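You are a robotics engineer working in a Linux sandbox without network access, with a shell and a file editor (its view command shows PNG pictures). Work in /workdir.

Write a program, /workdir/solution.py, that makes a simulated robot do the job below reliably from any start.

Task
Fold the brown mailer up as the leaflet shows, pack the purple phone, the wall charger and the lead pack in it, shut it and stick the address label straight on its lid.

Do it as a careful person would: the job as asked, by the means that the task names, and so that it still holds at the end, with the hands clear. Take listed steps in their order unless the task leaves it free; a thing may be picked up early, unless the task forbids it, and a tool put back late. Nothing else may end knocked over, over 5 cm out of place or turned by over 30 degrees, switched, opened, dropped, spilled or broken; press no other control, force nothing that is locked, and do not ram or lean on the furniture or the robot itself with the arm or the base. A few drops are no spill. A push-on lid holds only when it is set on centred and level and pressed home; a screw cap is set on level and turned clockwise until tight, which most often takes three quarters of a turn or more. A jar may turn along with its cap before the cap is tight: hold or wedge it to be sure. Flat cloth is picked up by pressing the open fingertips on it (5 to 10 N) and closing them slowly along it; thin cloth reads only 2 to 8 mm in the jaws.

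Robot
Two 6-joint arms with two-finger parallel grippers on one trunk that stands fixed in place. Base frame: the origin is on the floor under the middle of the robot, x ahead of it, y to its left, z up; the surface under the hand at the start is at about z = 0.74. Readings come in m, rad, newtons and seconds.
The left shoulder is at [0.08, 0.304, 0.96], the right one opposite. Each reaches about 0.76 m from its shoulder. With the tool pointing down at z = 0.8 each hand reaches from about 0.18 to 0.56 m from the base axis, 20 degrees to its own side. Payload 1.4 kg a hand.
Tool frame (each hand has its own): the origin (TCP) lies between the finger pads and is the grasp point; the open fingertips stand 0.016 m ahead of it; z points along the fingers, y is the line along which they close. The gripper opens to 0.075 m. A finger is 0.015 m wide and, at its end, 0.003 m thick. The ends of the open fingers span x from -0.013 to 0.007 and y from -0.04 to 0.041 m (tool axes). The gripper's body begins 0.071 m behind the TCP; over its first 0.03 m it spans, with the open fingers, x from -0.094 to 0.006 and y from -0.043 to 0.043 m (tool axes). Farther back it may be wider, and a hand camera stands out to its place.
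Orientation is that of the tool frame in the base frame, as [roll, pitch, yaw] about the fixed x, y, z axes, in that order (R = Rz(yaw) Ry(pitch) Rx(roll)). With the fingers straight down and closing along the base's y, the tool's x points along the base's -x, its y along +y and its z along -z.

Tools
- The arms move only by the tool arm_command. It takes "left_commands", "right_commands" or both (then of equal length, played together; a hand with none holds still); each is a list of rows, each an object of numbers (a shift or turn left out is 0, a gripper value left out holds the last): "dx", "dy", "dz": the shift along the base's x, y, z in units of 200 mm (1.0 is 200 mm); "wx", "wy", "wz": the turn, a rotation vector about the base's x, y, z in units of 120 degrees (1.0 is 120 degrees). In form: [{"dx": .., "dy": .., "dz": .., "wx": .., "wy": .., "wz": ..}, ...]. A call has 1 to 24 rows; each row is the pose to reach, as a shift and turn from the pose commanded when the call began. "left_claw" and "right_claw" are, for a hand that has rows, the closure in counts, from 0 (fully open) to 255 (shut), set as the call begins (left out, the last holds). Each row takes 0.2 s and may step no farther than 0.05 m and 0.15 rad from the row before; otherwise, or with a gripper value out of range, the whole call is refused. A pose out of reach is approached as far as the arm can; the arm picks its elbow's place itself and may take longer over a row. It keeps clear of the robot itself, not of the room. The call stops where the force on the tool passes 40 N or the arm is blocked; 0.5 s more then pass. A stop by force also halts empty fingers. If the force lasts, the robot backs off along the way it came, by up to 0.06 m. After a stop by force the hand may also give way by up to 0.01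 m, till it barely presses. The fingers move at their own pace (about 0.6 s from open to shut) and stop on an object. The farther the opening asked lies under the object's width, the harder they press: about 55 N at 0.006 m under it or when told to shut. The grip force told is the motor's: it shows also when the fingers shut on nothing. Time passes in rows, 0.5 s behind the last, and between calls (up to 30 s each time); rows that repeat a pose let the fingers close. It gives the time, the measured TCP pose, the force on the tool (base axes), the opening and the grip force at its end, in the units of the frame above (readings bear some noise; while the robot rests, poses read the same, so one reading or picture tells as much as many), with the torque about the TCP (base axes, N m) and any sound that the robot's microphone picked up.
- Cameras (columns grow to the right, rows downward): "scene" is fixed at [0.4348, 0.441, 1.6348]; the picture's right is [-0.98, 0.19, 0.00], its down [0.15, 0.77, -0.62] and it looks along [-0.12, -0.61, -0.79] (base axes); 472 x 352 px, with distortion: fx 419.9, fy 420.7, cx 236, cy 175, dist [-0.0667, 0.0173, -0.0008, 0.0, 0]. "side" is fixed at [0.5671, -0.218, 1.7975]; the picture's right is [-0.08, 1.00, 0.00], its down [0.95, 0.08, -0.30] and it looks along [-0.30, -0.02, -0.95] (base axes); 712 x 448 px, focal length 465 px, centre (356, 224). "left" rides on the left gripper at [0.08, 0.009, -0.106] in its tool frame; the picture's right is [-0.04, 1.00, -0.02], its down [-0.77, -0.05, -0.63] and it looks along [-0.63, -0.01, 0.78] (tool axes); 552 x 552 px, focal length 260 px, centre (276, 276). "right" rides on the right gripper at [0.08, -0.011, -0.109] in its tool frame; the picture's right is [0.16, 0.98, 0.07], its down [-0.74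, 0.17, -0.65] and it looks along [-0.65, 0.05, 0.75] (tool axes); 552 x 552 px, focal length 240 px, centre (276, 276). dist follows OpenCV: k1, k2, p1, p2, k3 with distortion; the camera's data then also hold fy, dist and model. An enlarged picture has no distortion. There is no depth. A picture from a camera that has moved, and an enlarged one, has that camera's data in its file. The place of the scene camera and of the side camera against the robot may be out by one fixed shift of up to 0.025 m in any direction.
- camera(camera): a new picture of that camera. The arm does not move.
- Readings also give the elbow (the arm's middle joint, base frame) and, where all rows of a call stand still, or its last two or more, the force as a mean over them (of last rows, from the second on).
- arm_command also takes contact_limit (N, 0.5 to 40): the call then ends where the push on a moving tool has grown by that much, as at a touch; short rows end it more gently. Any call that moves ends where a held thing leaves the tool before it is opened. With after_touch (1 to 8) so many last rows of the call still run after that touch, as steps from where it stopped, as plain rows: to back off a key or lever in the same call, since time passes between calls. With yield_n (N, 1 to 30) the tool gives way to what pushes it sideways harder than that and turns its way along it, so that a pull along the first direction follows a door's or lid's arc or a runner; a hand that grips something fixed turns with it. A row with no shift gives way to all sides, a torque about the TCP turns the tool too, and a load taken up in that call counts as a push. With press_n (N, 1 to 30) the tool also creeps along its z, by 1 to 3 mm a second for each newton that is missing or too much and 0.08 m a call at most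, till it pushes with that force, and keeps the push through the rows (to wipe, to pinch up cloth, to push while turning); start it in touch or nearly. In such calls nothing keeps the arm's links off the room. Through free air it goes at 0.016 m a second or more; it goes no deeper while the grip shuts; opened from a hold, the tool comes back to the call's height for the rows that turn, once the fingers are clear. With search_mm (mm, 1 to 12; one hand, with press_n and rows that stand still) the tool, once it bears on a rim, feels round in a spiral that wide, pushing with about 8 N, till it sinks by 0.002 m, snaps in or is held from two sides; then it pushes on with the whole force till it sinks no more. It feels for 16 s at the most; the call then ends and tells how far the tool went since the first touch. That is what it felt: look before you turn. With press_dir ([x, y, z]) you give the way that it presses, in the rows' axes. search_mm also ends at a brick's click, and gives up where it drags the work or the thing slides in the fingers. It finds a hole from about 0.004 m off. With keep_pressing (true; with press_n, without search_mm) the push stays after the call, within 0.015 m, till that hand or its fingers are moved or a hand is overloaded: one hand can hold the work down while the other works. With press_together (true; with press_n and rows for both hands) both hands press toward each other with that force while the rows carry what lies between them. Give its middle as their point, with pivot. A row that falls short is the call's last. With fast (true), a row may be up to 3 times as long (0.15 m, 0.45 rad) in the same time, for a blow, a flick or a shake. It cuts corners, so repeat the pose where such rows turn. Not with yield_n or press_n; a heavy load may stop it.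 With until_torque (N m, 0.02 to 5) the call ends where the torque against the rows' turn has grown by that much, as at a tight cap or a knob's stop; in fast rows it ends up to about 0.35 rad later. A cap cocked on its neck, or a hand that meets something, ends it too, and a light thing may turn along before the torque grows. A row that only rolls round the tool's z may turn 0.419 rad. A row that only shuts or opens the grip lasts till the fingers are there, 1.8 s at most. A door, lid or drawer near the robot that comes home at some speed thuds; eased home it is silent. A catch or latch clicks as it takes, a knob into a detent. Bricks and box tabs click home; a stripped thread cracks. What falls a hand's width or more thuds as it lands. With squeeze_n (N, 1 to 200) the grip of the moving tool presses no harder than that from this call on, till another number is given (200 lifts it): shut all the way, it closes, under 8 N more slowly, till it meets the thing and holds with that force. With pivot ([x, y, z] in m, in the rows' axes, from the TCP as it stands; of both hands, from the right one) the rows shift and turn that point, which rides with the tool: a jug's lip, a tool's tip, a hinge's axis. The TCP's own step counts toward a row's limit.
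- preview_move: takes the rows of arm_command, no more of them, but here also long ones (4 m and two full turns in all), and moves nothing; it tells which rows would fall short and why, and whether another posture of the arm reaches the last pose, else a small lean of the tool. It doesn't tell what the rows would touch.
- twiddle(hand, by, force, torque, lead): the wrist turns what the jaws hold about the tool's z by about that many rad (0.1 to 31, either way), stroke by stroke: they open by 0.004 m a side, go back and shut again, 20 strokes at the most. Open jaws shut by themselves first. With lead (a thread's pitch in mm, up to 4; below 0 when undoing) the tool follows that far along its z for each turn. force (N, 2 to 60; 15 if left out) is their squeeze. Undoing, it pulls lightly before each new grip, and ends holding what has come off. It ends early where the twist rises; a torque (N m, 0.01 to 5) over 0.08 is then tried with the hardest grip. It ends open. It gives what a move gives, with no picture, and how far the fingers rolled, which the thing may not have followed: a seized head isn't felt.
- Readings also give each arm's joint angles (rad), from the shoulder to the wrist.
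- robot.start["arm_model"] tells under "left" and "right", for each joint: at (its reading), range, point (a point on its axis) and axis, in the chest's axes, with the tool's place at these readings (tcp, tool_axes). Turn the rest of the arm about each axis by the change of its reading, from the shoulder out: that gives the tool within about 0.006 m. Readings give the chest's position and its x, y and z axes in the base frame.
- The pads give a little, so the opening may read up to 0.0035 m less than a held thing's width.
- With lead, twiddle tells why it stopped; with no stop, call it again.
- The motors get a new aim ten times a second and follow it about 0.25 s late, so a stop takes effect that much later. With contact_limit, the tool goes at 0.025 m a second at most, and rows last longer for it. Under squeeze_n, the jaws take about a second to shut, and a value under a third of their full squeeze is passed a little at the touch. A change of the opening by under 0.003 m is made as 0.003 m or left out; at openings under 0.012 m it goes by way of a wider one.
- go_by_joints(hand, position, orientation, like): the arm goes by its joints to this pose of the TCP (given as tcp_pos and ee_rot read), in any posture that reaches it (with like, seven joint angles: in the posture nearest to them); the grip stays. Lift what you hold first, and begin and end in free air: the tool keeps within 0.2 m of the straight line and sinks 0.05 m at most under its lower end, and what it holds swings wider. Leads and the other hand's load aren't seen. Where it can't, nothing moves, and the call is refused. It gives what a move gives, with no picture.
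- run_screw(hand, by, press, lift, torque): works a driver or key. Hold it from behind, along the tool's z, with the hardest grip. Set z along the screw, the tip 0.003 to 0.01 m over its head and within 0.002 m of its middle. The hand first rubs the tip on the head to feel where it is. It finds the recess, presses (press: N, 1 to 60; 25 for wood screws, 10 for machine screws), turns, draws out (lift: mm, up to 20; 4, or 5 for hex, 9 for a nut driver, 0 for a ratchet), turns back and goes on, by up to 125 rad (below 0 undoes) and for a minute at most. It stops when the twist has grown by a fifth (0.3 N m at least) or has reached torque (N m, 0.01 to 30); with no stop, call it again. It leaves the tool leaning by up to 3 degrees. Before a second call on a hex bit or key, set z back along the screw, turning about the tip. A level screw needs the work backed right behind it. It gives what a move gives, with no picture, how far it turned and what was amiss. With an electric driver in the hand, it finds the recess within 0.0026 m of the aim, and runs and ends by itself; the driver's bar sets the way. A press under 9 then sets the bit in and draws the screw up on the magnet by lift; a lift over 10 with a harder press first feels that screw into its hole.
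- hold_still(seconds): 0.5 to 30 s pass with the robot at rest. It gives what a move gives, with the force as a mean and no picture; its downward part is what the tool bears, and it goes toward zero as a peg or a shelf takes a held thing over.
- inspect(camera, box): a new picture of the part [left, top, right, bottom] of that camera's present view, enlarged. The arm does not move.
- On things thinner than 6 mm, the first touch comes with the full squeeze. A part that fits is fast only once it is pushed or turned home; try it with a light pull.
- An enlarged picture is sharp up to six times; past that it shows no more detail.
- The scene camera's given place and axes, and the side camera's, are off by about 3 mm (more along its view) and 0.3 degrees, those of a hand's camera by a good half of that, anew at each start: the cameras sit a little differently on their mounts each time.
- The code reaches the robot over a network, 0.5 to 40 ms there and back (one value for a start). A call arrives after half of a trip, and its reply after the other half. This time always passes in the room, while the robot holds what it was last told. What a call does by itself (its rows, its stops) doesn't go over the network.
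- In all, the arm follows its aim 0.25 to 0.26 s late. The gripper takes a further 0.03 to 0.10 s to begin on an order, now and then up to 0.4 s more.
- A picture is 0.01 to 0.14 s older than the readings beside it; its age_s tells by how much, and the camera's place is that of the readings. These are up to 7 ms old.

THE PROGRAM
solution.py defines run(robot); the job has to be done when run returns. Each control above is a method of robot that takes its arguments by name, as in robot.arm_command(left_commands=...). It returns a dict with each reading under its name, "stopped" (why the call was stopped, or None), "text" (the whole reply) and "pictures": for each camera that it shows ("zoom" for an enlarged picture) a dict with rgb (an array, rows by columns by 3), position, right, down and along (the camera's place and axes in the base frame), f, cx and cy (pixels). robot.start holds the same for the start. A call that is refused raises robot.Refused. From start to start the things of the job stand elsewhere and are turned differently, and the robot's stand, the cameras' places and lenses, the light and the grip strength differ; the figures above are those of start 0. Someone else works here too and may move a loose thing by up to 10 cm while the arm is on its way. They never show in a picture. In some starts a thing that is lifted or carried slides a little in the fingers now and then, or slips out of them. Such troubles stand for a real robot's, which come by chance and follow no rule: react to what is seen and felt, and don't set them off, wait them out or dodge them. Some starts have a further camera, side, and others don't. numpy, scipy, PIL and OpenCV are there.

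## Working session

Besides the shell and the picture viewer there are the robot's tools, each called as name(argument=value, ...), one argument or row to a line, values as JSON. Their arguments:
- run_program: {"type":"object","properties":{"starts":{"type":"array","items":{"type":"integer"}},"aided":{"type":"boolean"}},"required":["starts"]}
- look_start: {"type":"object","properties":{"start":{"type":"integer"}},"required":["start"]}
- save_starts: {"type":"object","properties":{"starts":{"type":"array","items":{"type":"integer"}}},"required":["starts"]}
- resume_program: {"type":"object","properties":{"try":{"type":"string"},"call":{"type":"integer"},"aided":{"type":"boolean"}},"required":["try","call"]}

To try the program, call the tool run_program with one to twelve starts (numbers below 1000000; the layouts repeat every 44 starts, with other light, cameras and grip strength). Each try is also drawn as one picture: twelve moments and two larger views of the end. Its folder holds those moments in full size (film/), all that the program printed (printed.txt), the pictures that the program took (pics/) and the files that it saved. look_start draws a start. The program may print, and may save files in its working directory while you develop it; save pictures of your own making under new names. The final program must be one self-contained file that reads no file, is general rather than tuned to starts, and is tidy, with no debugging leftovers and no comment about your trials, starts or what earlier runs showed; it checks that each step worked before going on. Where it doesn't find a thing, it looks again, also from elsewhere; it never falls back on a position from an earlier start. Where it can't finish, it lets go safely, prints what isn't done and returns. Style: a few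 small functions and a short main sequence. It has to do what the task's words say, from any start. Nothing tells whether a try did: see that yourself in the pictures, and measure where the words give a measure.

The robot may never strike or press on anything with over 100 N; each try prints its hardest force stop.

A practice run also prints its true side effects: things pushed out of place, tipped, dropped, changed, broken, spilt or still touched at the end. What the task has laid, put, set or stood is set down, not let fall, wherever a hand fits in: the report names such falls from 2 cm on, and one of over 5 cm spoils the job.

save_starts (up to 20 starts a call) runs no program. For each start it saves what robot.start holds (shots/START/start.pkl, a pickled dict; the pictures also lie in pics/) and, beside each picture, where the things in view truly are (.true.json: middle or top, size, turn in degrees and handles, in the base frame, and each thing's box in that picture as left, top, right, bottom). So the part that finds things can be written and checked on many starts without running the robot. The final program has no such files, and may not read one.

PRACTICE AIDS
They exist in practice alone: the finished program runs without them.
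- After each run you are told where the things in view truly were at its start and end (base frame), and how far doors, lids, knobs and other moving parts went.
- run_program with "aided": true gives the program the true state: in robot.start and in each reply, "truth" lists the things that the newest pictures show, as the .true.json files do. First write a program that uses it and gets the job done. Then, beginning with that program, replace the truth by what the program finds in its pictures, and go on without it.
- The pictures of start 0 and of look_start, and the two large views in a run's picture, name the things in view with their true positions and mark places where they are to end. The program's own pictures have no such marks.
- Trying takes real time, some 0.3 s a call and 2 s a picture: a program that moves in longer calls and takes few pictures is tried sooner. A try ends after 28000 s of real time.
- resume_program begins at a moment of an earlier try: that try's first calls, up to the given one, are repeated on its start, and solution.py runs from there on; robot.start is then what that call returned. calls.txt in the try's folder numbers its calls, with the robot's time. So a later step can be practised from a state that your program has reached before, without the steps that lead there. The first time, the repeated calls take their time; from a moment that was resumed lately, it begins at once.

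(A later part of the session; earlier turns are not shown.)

```bash
cd /workdir && cat src/92_lid.py src/93_main.py src/5_survey.py
```

```text
# ---------------------------------------------------------------- the lid

def both(bench, pose, *stops):
    """The same route, mirrored, for both hands."""
    return {arm: [pose(arm.side, *stop) for stop in stops] for arm in bench.arms}


def close_gently(bench, *arms):
    """Shuts fingers on a flap bit by bit, so that the packed things are not shaken."""
    for gap in (30, 20, 13, 6):
        bench.grip(gap, *arms, settle=0)
    bench.grip_card(*arms)


def twist_wings(bench):
    """Pinches both wings, takes the mailer to its last spot by them, and folds them half way."""
    box = bench.box
    ends = {arm: wing_hold(arm.side, box.lid(), max(box.angle("wing", arm.side), 22)) for arm in bench.arms}
    holds = {arm: turned_like(ends[arm], wing_hold(arm.side, box.lid(), box.angle("wing", arm.side))) for arm in bench.arms}
    bench.approach({arm: pose @ back(50) for arm, pose in holds.items()}, 55)
    bench.work({arm: [holds[arm], ends[arm]] for arm in bench.arms}, speed=50)
    close_gently(bench, *bench.arms)
    box.pose = bench.spots["lid"]
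    bench.work(both(bench, wing_hold, (-20, 22), (-20, 45), (-20, 65), (-20, 89)), settle=12)
    bench.work(both(bench, wing_hold, (-18, 70), (-18, 50)))
    bench.release(*bench.arms, retreat=40)
    bench.measure(lid=-18, wing=47)


def squeeze_wings(bench):
    """Pushes both wings inward and squeezes them nearly onto the lid, so that they spring back square."""
    bench.approach({arm: wing_fork(arm.side, -17, 165, 60, -55, 56) for arm in bench.arms}, 56)
    bench.work(both(bench, wing_fork, (-17, 145, 22, -76, 56)))
    for gap, force, stops in ((56, 1.3, [(-17, 120, 22, -76), (-15, 100, 30, -76), (-14, 80, 36, -70)]),
                              (56, 1.6, [(-14, 77, 36, -35), (-12, 74, 35, -8)]), (34, 1.6, [(-12, 65, 31, -6)]),
                              (26, 1, [(-12, 57, 24, -5)]), (13, 0, [(-12, 52, 14, -5)])):
        bench.work({arm: [(wing_fork(arm.side, *stop, gap), -arm.side * force * X_AXIS) for stop in stops]
                    for arm in bench.arms}, speed=40, settle=2 if force else 15, gap=gap)
    bench.work(both(bench, wing_fork, (-12, 60, 32, -5, 45)), speed=60, gap=45)
    bench.work(both(bench, wing_fork, (-12, 72, 60, -5, 75), (-12, 125, 58, -10, 75)), speed=60, gap=75)
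    bench.measure(wing=87)


def fold_wings(bench):
    def least():
        return min(bench.box.angle("wing", side) for side in (1, -1))

    for _ in range(4):
        if bench.box.angle("lid") > 60 or least() >= 86:
            return
        (twist_wings if least() < 38 else squeeze_wings)(bench)
    require(least() >= 83, "the lid's wings do not stay folded")


def fold_tuck(bench):
    """Creases the tuck flap, and by it brings the lid forward."""
    arm, box = bench.right, bench.box
    if box.angle("lid") > 0 and box.angle("tuck") > 40:
        return
    bent = tuck_hold(box.lid(), max(box.angle("tuck"), 8 - box.lid()))
    flap = turned_like(bent, tuck_hold(box.lid(), box.angle("tuck")))
    bench.approach({bench.left: backstop(85, -150, 75), arm: flap @ back(50)}, 55)
    bench.work({arm: [flap, bent]}, speed=50)
    close_gently(bench, arm)
    bench.work({arm: [(tuck_hold(-24, 65), down(3)), (tuck_hold(-30, 105), down(3))]}, settle=10)
    bench.work({arm: [(tuck_hold(*stop), down(3)) for stop in ((-15, 80), (5, 58), (25, 50))]}, settle=10)
    bench.work({arm: [tuck_hold(10, 55)]})
    bench.release(arm, retreat=45)
    bench.measure(lid=10, tuck=55)
    require(box.angle("lid") > 0 and box.angle("tuck") > 40, "the tuck flap is not folded")


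def tuck_in(bench):
    """Steers the tuck flap in behind the front wall while the left hand backs the mailer."""
    left, right = bench.arms
    start = bench.box.lid() + 4
    corner = tuck_fork(start, 64)
    bench.go(left, bench.box.pose @ backstop(85, -130, 75), 1)
    bench.approach({right: corner @ back(35)}, 42)
    bench.work({right: [corner, (tuck_fork(max(start, 25), 70), down(1.5)), (tuck_fork(42, 80), down(1.5))]}, speed=40)
    bench.measure(lid=42, tuck=75)
    bench.work({left: [backstop(80), backstop(63)]})
    for lid, tuck, force, weight in ((48, 100, 1, 0), (54, 116, 1.5, 0), (69, 114, 1.5, 1.5)):
        bench.work({left: [(backstop(61), -force * Y_AXIS)], right: [(tuck_fork(lid, tuck), force * Y_AXIS + down(weight))]},
                   speed=30, settle=2)
    bench.work({left: [backstop(63)], right: [(tuck_fork(72, 100, 14), down(1.5))]}, speed=30, settle=12)
    bench.work({left: [backstop(80), backstop(85, -90, 75)],
                right: [shift(z=z) @ tuck_fork(72, 100, 16) for z in (20, 70)]})
    bench.measure(lid=(72, 40), tuck=(100, 62))


def shut_lid(bench):
    box, right = bench.box, bench.right
    for force in (3, 3, 6, 6, 8):
        if box.lid() < 57 or box.lid() + box.angle("tuck") < 155:
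            tuck_in(bench)
        elif box.lid() < 86:
            bench.approach({right: dab(1, 0, -35, 135)}, 1)
            bench.work({right: [dab(1, 0, -40, 85), (dab(1, 0, -40, 63), down(force))]}, speed=40, settle=3)
            bench.work({right: [dab(1, 0, -40, 135)]})
            bench.measure(lid=(90, 55), tuck=(90, 55))
    require(box.lid() >= 84, "the lid is not shut")


# ---------------------------------------------------------------- the label

def spot_label(bench, about, size, afar):
    """The score and pose of the label, given about where it should be."""
    views = bench.cameras.views(block(about, size, size, 0), afar)
    return find_label(views, cells_about(about, size, size, 1.5), range(-40, 41))


def take_label(bench):
    """Pinches the label's overhanging end and lifts it off the feeder; returns how the hand is turned against it."""
    def route(way):
        return [bench.label @ label_hold(*way, y, z) for y, z in ((-45, 15), (-25, 2), (0, 3), (3, 10), (0, 50), (-15, 90))]

    arm, card = bench.right, cKDTree(bench.box.points())
    ways = [(*way, elevation) for elevation in (35, 45)
            for way in ((0, 0), (20, 0), (-20, 0), (20, 180), (40, 0), (40, 180), (-40, 0), (52, 0), (52, 180))]
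    for _ in range(3):
        way = max(ways, key=lambda way: min(8, *(bench.ease(arm, pose, 28, things=card) for pose in route(way))))
        bench.go(arm, route(way)[0], 28)
        before, (score, label) = bench.label, spot_label(bench, bench.label, 300, afar=False)
        require(score > 1, "the label is not on the feeder")
        bench.label = label
        if apart(before, label, 40) < 10:
            break
    stops = route(way)
    bench.move({arm: stops[1:3]}, speed=40, settle=2)
    bench.move({arm: [stops[3]]}, speed=20, gap=17)
    for gap in (13, 6, 0):
        bench.grip(gap, arm, settle=1)
    arm.load, arm.source = np.insert(block(inv(label_hold(*way[:2], 0)), 50, 75, 0, step=25), 3, 8, 1), stops[2]
    bench.move({arm: stops[4:]}, speed=40)
    return way[:2]


def lay_label(bench, way):
    """The right hand lowers the label onto the lid, far end first, and lets go once the left one has dabbed it down."""
    left, right = bench.arms
    stops = [label_hold(*way, *stop) for stop in ((32, 15, 74), (32, 15, 39), (30, 6, 24), (30, 1, 10))]
    bench.approach({right: LABEL_PLACE @ stops[0]}, None)
    expected, right.load, right.source = right.pose @ inv(label_hold(*way, 0)), NO_LOAD, None
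    score, seen = spot_label(bench, expected, 150, afar=True)
    require(score > 0.5 or spot_label(bench, bench.label, 300, afar=True)[0] < 1, "the label stayed on the feeder")
    place = LABEL_PLACE @ inv(seen) @ expected if score > 0.5 and apart(expected, seen, 70) > 8 else LABEL_PLACE
    bench.labelled = True
    bench.work({right: [place @ stop for stop in stops]}, speed=40)
    bench.go(left, bench.box.pose @ dab(-1, 10, 25, 100), 1)
    bench.work({left: [dab(-1, 30, 25, 72), (dab(-1, 30, 25, 63), down(5))]}, speed=40, settle=4)
    bench.grip(12, right)
    clear = shift(0, -31, 4) @ place @ stops[-1]
    bench.work({right: [clear]}, speed=30)
    bench.work({right: [shift(90, 0, 46) @ clear], left: [dab(-1, 30, 25, 80)]})


def stick_label(bench):
    if not bench.labelled:
        bench.stand_by(bench.left, **ASIDE)
        lay_label(bench, take_label(bench))
    bench.stand_by(bench.right)
    bench.approach({bench.left: dab(-1, 30, 10, 90)}, 1)
    for x, y in ((30, -5), (15, -30), (45, -30), (45, 30), (15, 30)):
        bench.work({bench.left: [dab(-1, x, y, 80), (dab(-1, x, y, 63), down(4))]}, speed=50, settle=2)
        bench.work({bench.left: [dab(-1, x, y, 80)]}, settle=0)
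    bench.stand_by(**ASIDE)
    bench.measure()
    score, label = spot_label(bench, bench.box.pose @ LABEL_PLACE, 220, afar=True)
    require(score > 0.4 and apart(bench.box.pose @ LABEL_PLACE, label, 100) < 25, "the label is not straight on the lid")


# ---------------------------------------------------------------- the job

JOB = {"finding the things": (calibrate_on_blank, map_room, find_items, plan_spots),
       "folding the mailer": (raise_front_wall, raise_back_wall, fold_left_side, fold_right_side),
       "packing it": (place_for_packing, pack, place_for_packing),
       "shutting it": (fold_wings, fold_tuck, shut_lid),
       "sticking the label on": (stick_label,)}


def put_back(bench, arm):
    """Returns what a hand carries to where it was taken from."""
    if arm.source is not None:
        source, arm.source = arm.source, None
        bench.go(arm, HOVER @ source)
        bench.move({arm: [source]}, speed=40)
    arm.load = NO_LOAD


def let_go(bench):
    """Gets both hands empty and clear, as far as that can be done."""
    for action, arm in product((put_back, Bench.release, Bench.stand_by), bench.arms):
        try:
            action(bench, arm)
        except (Trouble, bench.robot.Refused) as trouble:
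            print(f"While letting go: {trouble}")


def take_stock(bench):
    """Sees anew how things stand; a side wall that was let go has sprung half open."""
    if not bench.spots:
        return
    if bench.box.angle("front") < 45:
        bench.box.pose = locate_blank(bench)
    bench.measure()
    for side in (1, -1):
        if side not in bench.box.latched and bench.box.angle("back_ear", side) > 45:
            bench.measure(side, outer=(90, 50, 50, 0), top=(90, 50, 30, 0), inner=(90, 55, 10, 0))
    find_items(bench)


def achieve(bench, steps):
    """Runs steps, which skip what is done already, and begins them again after a trouble."""
    for attempt in range(6):
        try:
            for step in (take_stock,) * (attempt > 0) + steps:
                step(bench)
            return True
        except (Trouble, bench.robot.Refused) as trouble:
            print(f"Trouble: {trouble}")
            let_go(bench)
    return False


def run(robot):
    bench, undone = Bench(robot), list(JOB)
    while undone and achieve(bench, JOB[undone[0]]):
        undone.pop(0)
    print("Not done: " + ", ".join(undone) if undone else "Done.")
# ---------------------------------------------------------------- finding things

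MAT, LEAFLET = np.array([456, 736]), (420, 320)
BLANK_MIDDLE = shift(y=70)
BLANK = Mailer(np.eye(4)).points()
# Colour, length, width and height of the things to pack, in the order in which they are stacked.
ITEMS = {"phone": ("phone", 112, 48, 15), "lead pack": ("lead pack", 70, 48, 16), "charger": ("white", 56, 34, 16)}
LABEL_HEIGHT, LABEL_PLACE = 75, shift(30, 0, 64)
# How far an arm's joint offsets, its mount (shift, tilt) and its camera's seat may be from what is read.
ARM_ERRORS = np.r_[0.02, 0.008, 0.008, [0.03] * 3, [7] * 3, 0.006, 0.008, [2.5] * 3, [0.002] * 3]


def block(pose, *size, step=12):
    """Points that fill a block about a pose."""
    return apply(pose, grid(*(np.linspace(-s / 2, s / 2, int(np.ceil(s / step)) + 1) for s in size)).reshape(-1, 3))


def distance(points, others):
    return cKDTree(others).query(points)[0]


def surroundings(shape, near, far):
    """Points in a band round a flat shape."""
    points = block(shift(*shape.mean(0)), *np.ptp(shape[:, :2], axis=0) * 1.2 + 2 * far, 0, step=near)
    return points[np.abs(distance(points, shape) - (near + far) / 2) < (far - near) / 2]


def cells_about(pose, length, width, step):
    return apply(pose, grid(np.arange(-length / 2, length / 2, step), np.arange(-width / 2, width / 2, step), [0])[:, :, 0])


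def from_above(views, colour, cells):
    """How much each cell has a colour, in the views that see it."""
    seen = [view.sees(cells) for view in views]
    shown = [sample(view.shows(colour), view.project(cells)) for view in views]
    return np.float32(np.sum(np.multiply(seen, shown), 0) / np.maximum(np.sum(seen, 0), 1))


def match(cells, evidence, inside, outside, angles, allowed=True):
    """The score and pose at which evidence is highest inside a shape and lowest outside it."""
    x, y = cells[1, 0] - cells[0, 0], cells[0, 1] - cells[0, 0]
    axes = unit(np.array([x, y, np.cross(x, y)])).T
    reach = int(norm(np.vstack([inside, outside]), axis=1).max() / norm(x)) + 1
    best = (-np.inf, None)
    for angle in angles:
        kernel = np.zeros((2 * reach + 1,) * 2, np.float32)
        for points, sign in ((inside, 1), (outside, -1)):
            at = apply(turn(UP, angle), points)[:, :2] / norm(x) + reach + 0.5
            np.add.at(kernel, tuple(np.int32(at.T)), sign / len(points))
        scores = cv2.filter2D(np.float32(evidence), -1, kernel, borderType=cv2.BORDER_CONSTANT)
        _, score, _, at = cv2.minMaxLoc(scores * allowed)
        if score > best[0]:
            best = score, frame(axes, cells[at[::-1]]) @ turn(UP, angle)
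    return best


def find_blank(view, height):
    cells = cells_about(shift(450, -60, height), 900, 1320, 6)
    evidence = from_above([view], "card", cells) - from_above([view], "mat", cells)
    return match(cells, evidence, BLANK, surroundings(BLANK, 7, 25), range(0, 360, 4))


def find_mat(views, height):
    cells = cells_about(shift(450, -60, height), 1000, 1400, 5)
    mat = block(np.eye(4), *MAT, 0, step=5)
    border = mat[(np.abs(mat[:, :2]) > MAT / 2 - 30).any(1)]
    return match(cells, from_above(views, "mat", cells), border, surroundings(mat, 5, 30), range(-60, 60))


def find_leaflet(views, mat):
    """Points on the leaflet and under its stand; its foot is about on the mat's far edge."""
    cells = cells_about(mat @ shift(MAT[0] / 2), 240, 900, 2.5)
    margin, before = (block(shift(x), 8, LEAFLET[0], 0, step=2) for x in (6, -6))
    foot = match(cells, from_above(views, "pale", cells), margin, before, np.arange(-12, 12, 0.5))[1]
    return np.vstack([block(foot @ turn(Y_AXIS, 15) @ shift(z=LEAFLET[1] / 2), 0, *LEAFLET),
                      block(foot @ shift(55), 110, LEAFLET[0] + 30, 0)])


def find_item(views, name, cells, allowed, *more):
    """The score and pose, with x along it, of one of the things to pack, by its colour and any more that are given."""
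    colour, length, width, _ = ITEMS[name]
    shape = block(np.eye(4), length - 2, width - 2, 0, step=2)
    evidence = np.mean([np.minimum(from_above(views, kind, cells - 6 * UP), from_above(views, kind, cells + 6 * UP))
                        for kind in (colour, *more)], 0)
    return match(cells, evidence, shape, surroundings(shape, 2, 12), range(0, 180, 3), allowed)


def find_label(views, cells, angles):
    """The score and pose of the label, with its y pointing into the feeder."""
    label, feeder = block(np.eye(4), 59, 84, 0, step=1), block(shift(y=45), 110, 100, 0, step=1)
    margin = label[(np.abs(label[:, :2]) > (22, 35)).any(1)]
    evidence = from_above(views, "white", cells) - from_above(views, "dark", cells)
    return match(cells, evidence, margin, feeder[distance(feeder, label) > 0.9], angles)


def fit_blank(view, pose):
    """The flat blank's exact pose as one view has it, or None."""
    blank = Mailer(pose)
    for radii in ((45, 30, 18, 10), (5, 3), (2,), (2,)):
        count, share = blank.fit([view], radii, (40, 40, 20, 4, 4, 8), 0.001, outline=True)
    return blank.pose if count > 90 and share > 0.55 else None


def sighting_poses(rig, arm, seat, target, obstacles, count=9):
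    """Poses, as unlike each other as may be, from which the hand's camera sees a target past the fingers."""
    random, clearance, options = np.random.default_rng(0), rig.room(arm, 0, obstacles), []
    for camera, lean, toward, away in random.uniform((0, 0, 0, 290), (360, 55, 360, 380), (2500, 4)):
        pose = hand(target, camera, lean, toward) @ shift(*-apply(seat, away * unit((0, -0.3, 1))))
        q, spare = arm.solve(pose)
        if spare > 25 and (pose @ seat)[2, 3] - target[2] > 0.72 * away and clearance(q) > 45:
            options.append((pose, q))
    chosen = options[:1]
    while options and len(chosen) < count:
        chosen.append(max(options, key=lambda option: min(norm(option[1] - q) for _, q in chosen)))
    return [pose for pose, q in sorted(chosen, key=lambda option: option[1][5])]


def calibrate(cameras, sightings, blank):
    """Fits the arms' errors to sightings of the blank; returns the blank's pose and each sighting's misfit."""
    def placed(errors):
        return shift(*errors[-4:-1] * 100) @ blank @ turn(UP, errors[-1] * 30)

    def misfits(errors):
        for arm, own in zip(cameras.rig.arms, errors[:-4].reshape(2, -1) * ARM_ERRORS):
            arm.offsets = own[:6]
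            arm.mount = shift(*arm.points[0]) @ nudge(np.r_[own[6:10], own[10] - 0.012, 0]) @ shift(*-arm.points[0])
            cameras.fixes[arm.name] = nudge(own[11:])
        truly = placed(errors)
        return np.array([offset(arm.forward(links) @ cameras.seats[arm.name] @ cameras.fixes[arm.name], truly @ eye)
                         for arm, links, eye in sightings]) * np.repeat([1, 300], 3)

    errors = np.zeros(2 * len(ARM_ERRORS) + 4)
    for loss in ("linear", "soft_l1"):
        errors = least_squares(lambda e: np.r_[misfits(e).ravel(), 0.35 * e], errors, loss=loss, max_nfev=25).x
    return placed(errors), norm(misfits(errors), axis=1)
```

```bash
cd /workdir && cat src/7_poses.py src/8_planning.py src/91_walls.py
```

```text
# ---------------------------------------------------------------- the hands' poses, in the mailer's axes

def mirror(pose, side):
    return np.diag([side, 1, 1, 1]) @ pose @ np.diag([1, side, 1, 1])


def pinch(x, y, toward, camera=-90):
    """A hand that lies in the flat blank's plane, with the card between its fingers."""
    return hand((x, y, MID), toward + camera, 90, toward)


def back(distance):
    return shift(z=-distance)


def above(pose):
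    """Where a slanting hand starts from to pinch an upright wall."""
    return shift(z=30) @ pose @ back(40)


def turned_like(other, pose):
    return frame(other[:3, :3], pose[:3, 3])


def edge_grip(height, tilt=0):
    """One fingertip on the front crease, the other on the table before the front wall's edge."""
    return turn(-X_AXIS, tilt, (0, -50, 0)) @ hand((50, -85.5, height + 3), 0, 40, 0)


def edge_push(angle, gap, short=0):
    """Open fingers, with the outer one's pad against the edge of the slanting front wall."""
    return hand((50, gap / 2 - short - 56 - 62 * cos(angle), max(62 * sin(angle) - 22, 6)), 0, 40, 0)


def front_twist(angle, height=45):
    return fold("front", angle) @ pinch(50, -56 - height, -50, 90)


def front_hold(side, angle=87):
    return mirror(fold("front", angle) @ pinch(55, -101, -41, 90), side)


def tipped(angle):
    """Tips the blank over its right rear edge."""
    return turn((-83, 163, 0), angle, (219, 40, 0))


def ear_hold(side, wall, ear=0, slant=30):
    return mirror(fold("back_ear", wall, ear) @ pinch(122, 98, slant) @ back(-9), side)


def ear_sweep(side, end):
    """Shut fingers that push an ear round nearly onto its wall, passing under the lid's wing, and leave upward."""
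    if end > 0:
        stops = [(0, 36, 43, -25, 18), (30, 11, 43, -38, 16), (60, 6, 40, -50, 16), (85, 5, 36, -60, 19),
                 (110, 4, 32, -70, 22), (130, 3, 32, -78, 22), (152, 2, 33, -85, 21)]
    else:
        stops = [(angle, off, 20, 0, 28) for angle, off in ((0, 20), (30, 8), (60, 6), (85, 5), (110, 4), (130, 4), (148, 3))]

    def beside(angle, off, lean, toward, height, radius=42):
        x, y = radius * cos(angle) + off * sin(angle), off * cos(angle) - radius * sin(angle)
        return mirror(hand((88.4 + x, end * (58 + y), height), -158, lean, toward), side)
    there = [beside(*stops[0][:4], 45, 80)] + [beside(*stop) for stop in stops]
    return there, [beside(*stop[:4], 28) for stop in stops[-2:1:-1]] + [beside(*stops[2][:4], 85, 50)]


def roller(side, point, lean, gap=0, slant=37):
    """A hand that closes across the side wall, with its inner finger at a point."""
    return mirror(shift(*point) @ turn(Y_AXIS, lean) @ hand((0, 0, 0), -90, slant, -90) @ shift(y=-gap / 2), side)


def under_flap(side, outer, top, off, lean, gap=0):
    return roller(side, apply(fold("inner", outer, top, top), (197, -5, -off)), lean, gap)


def wall_press(side, y, height):
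    """Shut fingers whose ends lie across the rolled wall's top."""
    return mirror(hand((88, y, height), 0, 8, -90), side)


def lid_push(angle):
    return hand(apply(fold("lid", 86, angle), (55, 215, 6)), -140, 35, -60)


def wing_hold(side, lid, wing):
    return mirror(fold("wing", 88, lid, wing) @ pinch(118, 184, 22), side)


def wing_fork(side, lid, x, out, swivel, gap):
    """Open fingers from the side: one on the wing, this far out from the lid, the other behind it."""
    return mirror(fold("lid", 88, lid) @ shift(x, 192, out) @ turn(Y_AXIS, swivel) @ pinch(0, 0, 22) @ shift(y=-gap / 2), side)


def tuck_hold(lid, tuck):
    return fold("tuck", 89, lid, tuck) @ pinch(35, 262, 50)


def tuck_fork(lid, tuck, out=0):
    """Fingers 42 mm apart that cradle the corner between lid and tuck flap."""
    depth = 30 * sin(tuck)
    swivel = np.degrees(np.arccos((depth + 1) / 42))
    corner = fold("lid", 89, lid) @ shift(0, 229 + 30 * cos(tuck) + out, depth)
    return corner @ turn(X_AXIS, -swivel) @ pinch(0, 0, 22 + lid / 6) @ shift(y=-21)


def backstop(y, x=-5, height=45):
    return hand((x, y, height), 180, 50, 172)


def dab(side, x, y, height):
    return hand((x, y, height), -120, 15, -25) if side > 0 else hand((x, y, height), 200, 35, 165)


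def grasp(lean):
    """In a thing's own axes: the hand that takes it across its width."""
    return hand((0, 0, -3.5), 0, lean, 0)


def in_box(side, height):
    return shift(0, 6, height) @ turn(UP, 90 - 90 * side)


def label_hold(swing, camera, elevation, y=0, z=0):
    """In the label's axes: the hand that pinches its near end, moved ahead and up."""
    return shift(y=-30) @ turn(UP, swing) @ hand((0, y, z), camera, 90 - elevation, -90)


# ---------------------------------------------------------------- where to work

AMPLE = 15


def shape(**angles):
    return Mailer(np.eye(4), np.array([angles.get(panel, 0.0) for panel, _ in PARTS])).points()[::4]


def stages():
    """For each stage of the work, the mailer's shape and the hardest poses: side, pose, gap and force downward."""
    def holding(side):
        return [(side, front_hold(side), 0, 12), (side, above(front_hold(side)), 40, 0)]

    def ears(side):
        return [(side, ear_sweep(side, end)[0][i], 0, 0) for end in (1, -1) for i in (0, 3, -1)] + holding(-side)

    def rolling(side):
        return [(side, under_flap(side, 90, 52, 0, 0, 66), 66, 2), (side, roller(side, (89, 2, 25), -8, 0, 41), 30, 5),
                (side, wall_press(side, -10, 64), 0, 11)]

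    def flap(side):
        poses = [(side, roller(side, (x, -5, z), 55), 0, 0) for x, z in ((250, 80), (240, 25), (195, 14))]
        return poses + [(side, under_flap(side, 68, 6, 2, 28, 66), 66, 0)] + rolling(side) + holding(-side)[:1]

    def packing(side):
        poses = in_box(side, 10) @ grasp(0), in_box(side, 90) @ grasp(0), front_hold(side), wing_hold(side, -20, 22)
        return [(side, pose, 50, 0) for pose in poses]

    def wing(side):
        return [(side, pose, 50, 0) for pose in (
            wing_hold(side, -20, 22) @ back(50), wing_hold(side, -20, 89), wing_fork(side, -17, 145, 22, -76, 56),
            wing_fork(side, -14, 80, 36, -70, 56), wing_fork(side, -12, 52, 18, -5, 17))]

    flat, fronted, walled = shape(), shape(front=90), shape(front=90, back=88, lid=-38)
    erect = shape(front=90, back=90, lid=-30, front_ear=90, back_ear=90, outer=90, top=90, inner=90)
    leaving = 1, front_hold(1) @ back(50), 30, 0
    return {
        "front lift": (flat, [(1, edge_grip(-1, -4), 75, 16), (1, edge_grip(-1, 43), 60, 16),
                              (-1, dab(-1, -55, 0, 3), 0, 9)]),
        "front crease": (fronted, [(1, front_twist(145), 7, 9), (1, front_twist(92), 0, 7)]),
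        "back lift": (fronted, [*((-1, tipped(13) @ ear_hold(-1, 0, 20, -8) @ back(far), 60, 0) for far in (0, 60)),
                                (-1, ear_hold(-1, 90), 0, 4), leaving]),
        "back crease": (walled, [*((-1, ear_hold(-1, 86, -12) @ back(far), 30, 0) for far in (0, 45)), *holding(1),
                                 (-1, ear_hold(-1, 153, -30), 0, 8), (-1, ear_hold(-1, 110, -5), 0, 8), leaving]),
        "left ears": (walled, ears(-1)),
        "left flap": (walled, flap(-1)),
        "left roll": (walled, [*rolling(-1), (1, above(ear_hold(1, 72, 0, 34)), 50, 0), leaving, holding(-1)[1],
                               (1, ear_hold(1, 72, 0, 34) @ back(20), 50, 0), (1, ear_hold(1, 95, 0, 34), 0, 5)]),
        "right ears": (walled, ears(1) + [(1, lid_push(-38), 0, 0)]),
        "right flap": (walled, flap(1)),
        "packing": (erect, packing(1) + packing(-1)),
        "lid": (erect, [*wing(1), *wing(-1), (1, tuck_hold(-20, 28), 50, 0), (1, tuck_hold(-30, 105), 0, 3),
                        (1, tuck_hold(25, 50), 0, 3), (1, tuck_fork(10, 64) @ back(35), 42, 0),
                        (1, tuck_fork(69, 114), 42, 0), (-1, backstop(80), 0, 0), (-1, dab(-1, 30, 25, 63), 0, 5),
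                        (1, LABEL_PLACE @ label_hold(0, 0, 30, -30, 16), 12, 0)])}


def margins(bench, spot, points, poses, way):
    """What each of the hands' poses has to spare with the mailer at a spot, and the mailer itself on its way there."""
    yield from (bench.ease(bench.arm(side), spot @ pose, *rest) for side, pose, *rest in poses)
    yield bench.inside_mat(apply(spot, [(x, points[:, 1].min(), 0) for x in (0, 60)])).min()
    for pose in way:
        gap = bench.fixtures.query(apply(pose, points), distance_upper_bound=30)[0].min()
        yield min(gap - 8, 4 * gap - 50)


def choose_spot(bench, last, stage):
    """The mailer's pose, near the middle and the last spot if there is one, at which the hands' poses are easiest."""
    middle = shift(385, 0, bench.table) @ turn(UP, -90)
    near = middle if last is None else between(last, middle, 0.5)
    spots = grid(range(280, 450, 10), range(-120, 170, 20), range(-130, -45, 5)).reshape(-1, 3)
    costs = norm((spots - (*near[:2, 3], yaw(near))) * (1, 1, 3), axis=1) / 20
    best = (-np.inf, None)
    for cost, (x, y, angle) in zip(np.sort(costs), spots[costs.argsort()]):
        spot, least = shift(x, y, bench.table) @ turn(UP, angle), AMPLE
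        if AMPLE - cost <= best[0]:
            break
        way = [spot] if last is None else (between(last, spot, t) for t in (1, 0.5, 0.75, 0.25))
        if all((least := min(least, margin)) - cost > best[0] for margin in margins(bench, spot, *stage, way)):
            best = least - cost, spot
    return best[1]


def plan_spots(bench):
    """The arms' reach is short, so the mailer is moved a little from stage to stage."""
    spot = None
    for name, stage in stages().items():
        spot = bench.spots[name] = choose_spot(bench, spot, stage)


def work_area(bench):
    """Low points that the mailer and the hands pass through before it is packed, or that its open lid will screen."""
    points = [block(bench.spots["packing"] @ shift(y=100), 350, 440, 0)]
    for name, (outline, poses) in list(stages().items())[:-1]:
        points.append(apply(bench.spots[name], outline))
        for side, pose, gap, _ in poses:
            centres, radii = bench.arm(side).balls(bench.arm(side).solve(bench.spots[name] @ pose)[0], gap)
            points.append(centres - np.outer(radii, UP))
    return np.array([point for point in np.vstack(points) if point[2] < bench.table + 30])


# ---------------------------------------------------------------- front and back wall

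def lift_front_edge(bench, tilt):
    """Wedges the front wall between the fingertips, crease to edge, and rolls it up off the table."""
    arm = bench.right
    bench.stand_by(bench.left)
    bench.approach({arm: edge_grip(40)}, 75)
    start = bench.box.angle("front")
    bench.work({arm: [edge_grip(8, tilt)]})
    bench.work({arm: [edge_grip(2, tilt), (edge_grip(0, tilt), down(15))]}, speed=20)
    first, last = (64, 60.7) if start < 4 else [58 * cos(start)] * 2
    for gap in sorted({64, first}, reverse=True):
        bench.grip(gap, arm)
    bench.work({arm: [(edge_grip(-1, tilt + 3), down(15))]}, speed=25, settle=0)
    bench.work({arm: [(edge_grip(-1, a), down(15)) for a in (9, 20, 30, 43)]}, speed=40, settle=14, gap=last)
    bench.grip(75, arm)
    bench.work({arm: [(edge_grip(-1, 30), down(8)), (edge_grip(-1, 15), down(8)), edge_grip(2), edge_grip(40)]})
    bench.measure(front=start + 15)


def crease_front_wall(bench):
    """Pushes the lifted wall upright while the left hand pins the base, then folds it far over, for it springs back."""
    left, arm = bench.arms
    bench.approach({arm: edge_grip(65), left: dab(-1, -55, 0, 50)}, 70)
    start = bench.box.angle("front")
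    bench.grip(1, left)
    bench.work({left: [dab(-1, -55, 0, 10), (dab(-1, -55, 0, 3), down(9))]}, speed=50)
    bench.work({arm: [shift(z=40) @ edge_push(start, 70, 12), edge_push(start, 70, 12)]})
    bench.work({arm: [(edge_push(angle, 70), 2 * Y_AXIS) for angle in np.linspace(start, 85, 6)]}, speed=30)
    for gap in (50, 30, 14, 0):
        bench.work({arm: [shift(z=4) @ edge_push(88, gap)]}, settle=0, gap=gap)
    bench.work({left: [dab(-1, -55, 0, 10), dab(-1, -75, 0, 70)]})
    bench.stand_by(left)
    bench.measure(front=90)
    require(bench.box.angle("front") > 60, "the front wall did not come up")
    steer(bench, "front crease", arm)
    bench.work({arm: [(front_twist(a), down(7)) for a in (105, 125, 145)]})
    flattened = shift(z=-3) @ turned_like(front_twist(145), front_twist(163))
    bench.work({arm: [(flattened, down(9))]}, settle=2, gap=7)
    bench.move({arm: [(arm.goal, arm.force * UP)]}, settle=16)
    bench.work({arm: [(front_twist(145), down(6))]})
    bench.grip(0, arm)
    bench.work({arm: [(front_twist(125), down(4)), (front_twist(110), down(4)), front_twist(90)]})
    bench.release(arm)
    bench.measure(front=86)


def raise_front_wall(bench):
    for tilt in (-1.2, -1.2, -2, -0.6, -1.6, -0.2, -2.7, -1.2, -1.2):
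        if bench.box.angle("front") < 28:
            bring_blank(bench)
            lift_front_edge(bench, tilt)
    require(bench.box.angle("front") > 20, "the front wall could not be lifted")
    if bench.box.angle("front") < 70:
        crease_front_wall(bench)
    require(bench.box.angle("front") >= 70, "the front wall does not stand")


def steer(bench, spot, *arms):
    """Slides the mailer to a spot with the hands that hold it."""
    for _ in range(2):
        if apart(bench.box.pose, bench.spots[spot]) > 12:
            motion = bench.spots[spot] @ inv(bench.box.pose)
            bench.move({arm: [shift(z=3) @ arm.goal, shift(z=3) @ motion @ arm.goal, (motion @ arm.goal, down(1.2))]
                        for arm in arms}, 50, settle=2)
            bench.box.pose = bench.spots[spot]
            bench.measure()


def retrieve(bench, spot):
    """Brings back a mailer that has got out of place, by its front wall and with whichever hand reaches that best."""
    def merit(way):
        poses = [shift(z=z) @ between(bench.box.pose, bench.spots[spot], t) for t, z in ((0, 45), (0, 0), (0.5, 0), (1, 0))]
        return min(bench.ease(way[0], pose @ way[1], 40) for pose in poses)

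    grips = [fold("front", bench.box.angle("front")) @ pinch(x, -100, toward, camera)
             for x, toward, camera in product((-30, 30), (-50, -70, -90, -110, -130), (-90, 90))]
    arm, grip = max(product(bench.arms, grips), key=merit)
    bench.stand_by(**ASIDE)
    bench.approach({arm: shift(z=45) @ grip}, 40)
    bench.work({arm: [grip]})
    bench.grip_card(arm)
    steer(bench, spot, arm)
    bench.release(arm)
    bench.stand_by(arm)


def hold(bench, side, spot):
    """One hand pinches the front wall, takes the mailer to a spot and keeps it down there."""
    arm = bench.arm(side)
    if bench.holder is not arm:
        if bench.holder:
            bench.release(bench.holder)
        wall = front_hold(side, bench.box.angle("front"))
        if min(bench.ease(arm, bench.box.pose @ pose, 40) for pose in (above(wall), wall)) < -2:
            retrieve(bench, spot)
        bench.approach({arm: above(wall)}, 40)
        bench.work({arm: [wall]})
        bench.grip_card(arm)
        bench.holder = arm
    elif apart(bench.box.pose, bench.spots[spot]) < 12:
        return
    bench.box.pose = bench.spots[spot]
    bench.work({arm: [front_hold(side)]}, speed=50, settle=2)
    bench.work({arm: [(front_hold(side), down(12))]})
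    bench.measure(front=87)
    require(apart(bench.box.pose, bench.spots[spot]) < 45, "the mailer did not come along with the hand")


def lift_back_wall(bench):
    """Tips the blank up by its front wall, so that the left hand can take the back wall by its ear."""
    left, right = bench.arms
    hold(bench, 1, "back lift")
    held = inv(bench.box.pose) @ right.goal
    ear = tipped(13) @ ear_hold(-1, 0, 20, -8)
    bench.go(left, bench.box.pose @ ear @ back(60), 60)
    bench.work({right: [tipped(4) @ held, tipped(13) @ held]})
    bench.work({left: [ear]})
    bench.grip_card(left)
    stops = ((10, 30, 25, 5), (5, 60, 18, 22), (0, 90, 0, 30))
    bench.work({right: [tipped(stop[0]) @ held for stop in stops],
                left: [(tipped(stop[0]) @ ear_hold(-1, *stop[1:]), down(4)) for stop in stops]}, speed=70)
    bench.measure(back=(88, 0))
    require(bench.box.angle("back") > 60, "the back wall did not come up")
    steer(bench, "back crease", left, right)
    bench.release(right)
    bench.stand_by(right)


def take_back_ear(bench, side):
    arm = bench.arm(side)
    ear = ear_hold(side, bench.box.angle("back"), bench.box.angle("back_ear", side), 34)
    bench.approach({arm: above(ear)}, 50)
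    bench.work({arm: [ear]})
    bench.grip_card(arm)


def raise_back_wall(bench):
    left = bench.left
    if bench.box.angle("back") >= 72 or bench.box.angle("back_ear", -1) > 45:
        return
    if bench.box.angle("back") < 35:
        lift_back_wall(bench)
    else:
        take_back_ear(bench, -1)
        steer(bench, "back crease", left)
    bench.work({left: [(ear_hold(-1, *stop), down(8)) for stop in ((110, -5), (135, -18), (153, -30))]}, settle=18)
    bench.work({left: [(ear_hold(-1, 135, -20), down(7)), (ear_hold(-1, 110, -15), down(4)), ear_hold(-1, 86, -12)]})
    bench.measure(-1, back=85, back_ear=-12, wing=-10)
    steer(bench, "back crease", left)
    bench.release(left)
    bench.measure()
    require(bench.box.angle("back") >= 72, "the back wall does not stand")


# ---------------------------------------------------------------- ears and side walls

def fold_ear(bench, side, panel):
    arm = bench.arm(side)
    there, away = ear_sweep(side, 1 if panel == "back_ear" else -1)
    for _ in range(3):
        if bench.box.angle(panel, side) >= 73:
            return
        bench.go(arm, bench.box.pose @ there[0], 1)
        bench.work({arm: there}, settle=18)
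        bench.work({arm: away})
        bench.measure(side, **{panel: 85})
    require(bench.box.angle(panel, side) >= 73, f"a {arm.name} ear does not stay in")


def lean_lid_back(bench):
    """Gets the lid's wings out of the side wall's way."""
    if bench.box.angle("back") + bench.box.angle("lid") > 80:
        bench.go(bench.right, bench.box.pose @ lid_push(30), 1)
        bench.work({bench.right: [lid_push(angle) for angle in (0, -20, -38)]}, settle=8)
        bench.work({bench.right: [lid_push(10)]})
        bench.measure(lid=-17)


def lift_side_flap(bench, side, pivot):
    """Tilts the mailer to get the fingers under its side flap, stands that up and bends its upper half inward."""
    arm, holder = bench.arm(side), bench.holder
    held = inv(bench.box.pose) @ holder.goal
    bench.go(arm, bench.box.pose @ roller(side, (250, -5, 60), 55), 1)
    bench.work({holder: [turn(Y_AXIS, -6.5 * side, (-pivot * side, 0, 0)) @ held]})
    bench.work({arm: [roller(side, (240, -5, 25), 55), roller(side, (195, -5, 14), 55)]})
    bench.work({holder: [(fold("front", -5) @ held, down(12))]})
    bench.work({arm: [under_flap(side, 28, 9, 5, 52), under_flap(side, 50, 7, 5, 35)]})
    bench.work({arm: [under_flap(side, 68, 6, 2, 28, 66), under_flap(side, 88, 8, 2, 25, 66)]}, speed=120, gap=66)
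    bench.work({holder: [(fold("front", 4) @ held, down(12))],
                arm: [(under_flap(side, 90, *stop, 66), down(force))
                      for force, stop in enumerate([(14, 2, 22), (28, 1, 15), (38, 0, 8)])]})
    bench.work({holder: [(fold("front", 1) @ held, down(7))]})
    bench.measure(side, outer=(90, 0), top=(50, 0), inner=(20, 0))


def catch_side_wall(bench, side):
    """Stands up a side wall that has sprung open after it was rolled."""
    def behind(angle, off=0):
        return roller(side, apply(fold("outer", angle), (140, -5, -off)), np.clip(105 - angle, 20, 55), -56)

    arm, start = bench.arm(side), bench.box.angle("outer", side)
    bench.go(arm, bench.box.pose @ shift(30 * side, 0, 35) @ behind(start, 14), 56)
    bench.work({arm: [behind(start, 14)]})
    bench.work({arm: [(behind(angle), -2 * side * X_AXIS) for angle in np.linspace(start, 90, 5)]}, speed=40)
    bench.measure(side, outer=(88, start))


def raise_side_wall(bench, side, pivot):
    name = bench.arm(side).name
    hold(bench, -side, name + " ears")
    if side > 0:
        lean_lid_back(bench)
    fold_ear(bench, side, "back_ear")
    fold_ear(bench, side, "front_ear")
    hold(bench, -side, name + " flap")
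    if bench.box.roll(side) > 75:
        catch_side_wall(bench, side)
    else:
        lift_side_flap(bench, side, pivot)
    require(bench.box.angle("outer", side) > 70, f"the {name} side wall did not come up")


def hold_back_wall_upright(bench):
    """If the back wall leans out, its ear is in the left inner wall's way; if it leans in, its corner is."""
    right, twist = bench.right, 93
    steer(bench, "left roll", *bench.arms)
    bench.release(right)
    take_back_ear(bench, 1)
    for _ in range(4):
        upright = turned_like(ear_hold(1, twist, 0, 34), ear_hold(1, 87, 0, 34))
        bench.work({right: [(upright, down(5))]}, speed=30, settle=3)
        bench.measure(back=87)
        if 84.5 < bench.box.angle("back") < 89:
            break
        twist += np.clip(0.7 * (87 - bench.box.angle("back")), -5, 5)


def roll_in(bench, side):
    """Rolls the inner wall down, pinches it to the outer one and rocks it till its tabs find their slots."""
    def stop(point, lean, force):
        return {arm: [(roller(side, point, lean, 0, 41), down(force))]}

    arm = bench.arm(side)
    for gap, *pose in ((50, (72, 2, 46), 0, 2), (50, (73, 5, 31), 0, 2.5), (35, (78, 5, 28), -3, 1.5),
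                       (27, (81, 5, 26), -5, 1), (17, (86, 2, 25), -5, 0), (9, (89, 2, 27), -3, 0)):
        bench.work(stop(*pose), speed=30, settle=3, gap=gap)
    bench.grip(0, arm, settle=7, squeeze_n=4)
    bench.work(stop((89, 2, 25), -8, 5), speed=30, settle=3)
    bench.work(stop((88, 2, 26), -3, 1), speed=30, settle=3, gap=13, squeeze_n=200)
    bench.release(arm, retreat=0)
    bench.work({arm: [roller(side, (88, 0, 90), 0)]})
    bench.measure(side, outer=(90, 50), top=(90, 50), inner=(90, 55))
    require(bench.box.is_rolled(side), f"the {arm.name} side wall does not stay rolled in")


def click_in(bench, side):
    """Presses on the rolled wall till its tabs click into the base."""
    arm = bench.arm(side)
    for y, force in ((-10, 8), (0, 11), (-25, 11), (-10, 14)):
        if bench.clicks < 2:
            bench.go(arm, bench.box.pose @ wall_press(side, y, 90), 1)
            bench.work({arm: [wall_press(side, y, 70)]}, settle=3)
            bench.work({arm: [(wall_press(side, y, 64), down(force))]}, speed=20, settle=2)
            bench.work({arm: [wall_press(side, y, 90)]})
    require(bench.clicks, f"the {arm.name} side wall did not click in")
    bench.box.latched.append(side)
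    bench.clicks = 0


def fold_left_side(bench):
    if -1 in bench.box.latched:
        return
    if bench.box.is_rolled(-1):
        hold(bench, 1, "left flap")
    else:
        raise_side_wall(bench, -1, 219)
        hold_back_wall_upright(bench)
        roll_in(bench, -1)
    click_in(bench, -1)
    bench.release(bench.right)


def fold_right_side(bench):
    if 1 in bench.box.latched:
        return
    if bench.box.is_rolled(1):
        hold(bench, -1, "right flap")
    else:
        raise_side_wall(bench, 1, 92)
        roll_in(bench, 1)
    click_in(bench, 1)
    bench.stand_by(bench.right)


def place_for_packing(bench):
    if bench.holder or apart(bench.box.pose, bench.spots["packing"]) > 40:
        hold(bench, -1, "packing")
        bench.release(bench.left)
```

```bash
cd /workdir && cat last; cat dev/see.py | head -60; ls dev; ls runs | tail -8; ls runs/105_start227 | head -20
```

```text
#!/bin/bash
# usage: ./last            summary of the newest run(s);  ./last START FROM TO [runno]  all lines of calls FROM..TO
n=$(ls -d /workdir/runs/* | tail -1 | sed 's/_start.*//'); [ -n "$4" ] && n=/workdir/runs/$4
if [ -z "$1" ]; then for d in ${n}_*; do echo "## ${d##*/}: $(grep '^==' $d/log.txt | awk '{printf "%s%s ",substr($3,1,10),$2}' | sed 's/calibrate_.*plan_spots/prep/')"; grep -vE '^(#|==|cal|resumed)|left the tool|stops so far|heard: click|^MOVED' $d/log.txt | sed -E "s, \(the readings are.*,,; s,out of reach. approached as far as the arm can: row [0-9]+ ,,; s,TROUBLE in,T,; s,Trouble: ,," | grep -vE "^  . (reach|stopped)" | cut -c1-150; grep CHEAT $d/log.txt|cut -c1-150; done
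else awk -v a=$2 -v b=$3 '/^#/{c=substr($1,2)+0} c>=a&&c<=b' ${n}_start$1*/log.txt | grep -v ' moved [pwl]' | sed -E 's,^(#[0-9]+) [a-z_]*/,\1 ,; s/ +/ /g; s/; the commanded pose.*//' | cut -c1-170; fi
# ./py dev/see.py RUN look,look [cams] [width]: the looks' pictures with the true (green) model drawn on
from harness import *
def overlay(v,box,im,col,k):
    for p in PARTS:
        P=box.rim(*p)[:,0];ok=box.trace(v.eye,P,PARTS)[0]<3
        for x in v.project(P[ok]):cv2.circle(im,tuple(np.int32((x+.5)*k*16)),12,col,-1,cv2.LINE_AA,4)
def see(run,looks,cams=None,w=330,boxes=None,cols=5):
    run=glob.glob(f'/workdir/runs/{run}*')[0].split('/')[-1];L=looks_of(run);ims=[]
    for i in looks:
        for j,v in enumerate(views_of(run,L[i])):
            if cams and str(j) not in cams:continue
            im=np.uint8(np.clip((v.rgb-8)/255,0,1)**.8*255)[:,:,::-1];k=w/max(im.shape[:2]);im=cv2.resize(im,None,fx=k,fy=k,interpolation=cv2.INTER_AREA)
            if boxes:overlay(v,boxes[i],im,(0,0,255),k)
            ims.append(np.pad(im,((0,w-im.shape[0]),(0,w-im.shape[1]),(0,0))))
    cols=min(cols,len(ims));ims+=[0*ims[0]]*(-len(ims)%cols);cv2.imwrite('/tmp/m.png',np.vstack([np.hstack(ims[i:i+cols]) for i in range(0,len(ims),cols)]))
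if __name__=='__main__':a=sys.argv+[None]*3;see(a[1],eval(a[2]+','),a[3],int(a[4] or 330),cols=int(a[5] or 4))
__pycache__
ang.py
clear.py
clr.py
core.py
dbg.py
dry.py
dry2.py
ed.py
evaltrack.py
fake.py
feet.pkl
flatfit.py
harness.py
kin.py
lab.py
lab2.py
lay2.py
layouts.py
mailer.py
main1.py
maps.py
mats.pkl
matview.py
mont.py
optsweep.py
ov.py
precal.pkl
precal.py
reach.py
retrack.py
scene.py
see.py
seel.py
shape.py
shotsurvey.py
sol.py
spots.py
steps.py
steps_063.py
util.py
x1.py
104_start88
104_start98
105_start106
105_start118
105_start221
105_start227
105_start233
105_start88
cal45.pkl
calls.txt
film
film.png
log.txt
looks.pkl
new
pics
printed.txt
solution.py
state.pkl
```

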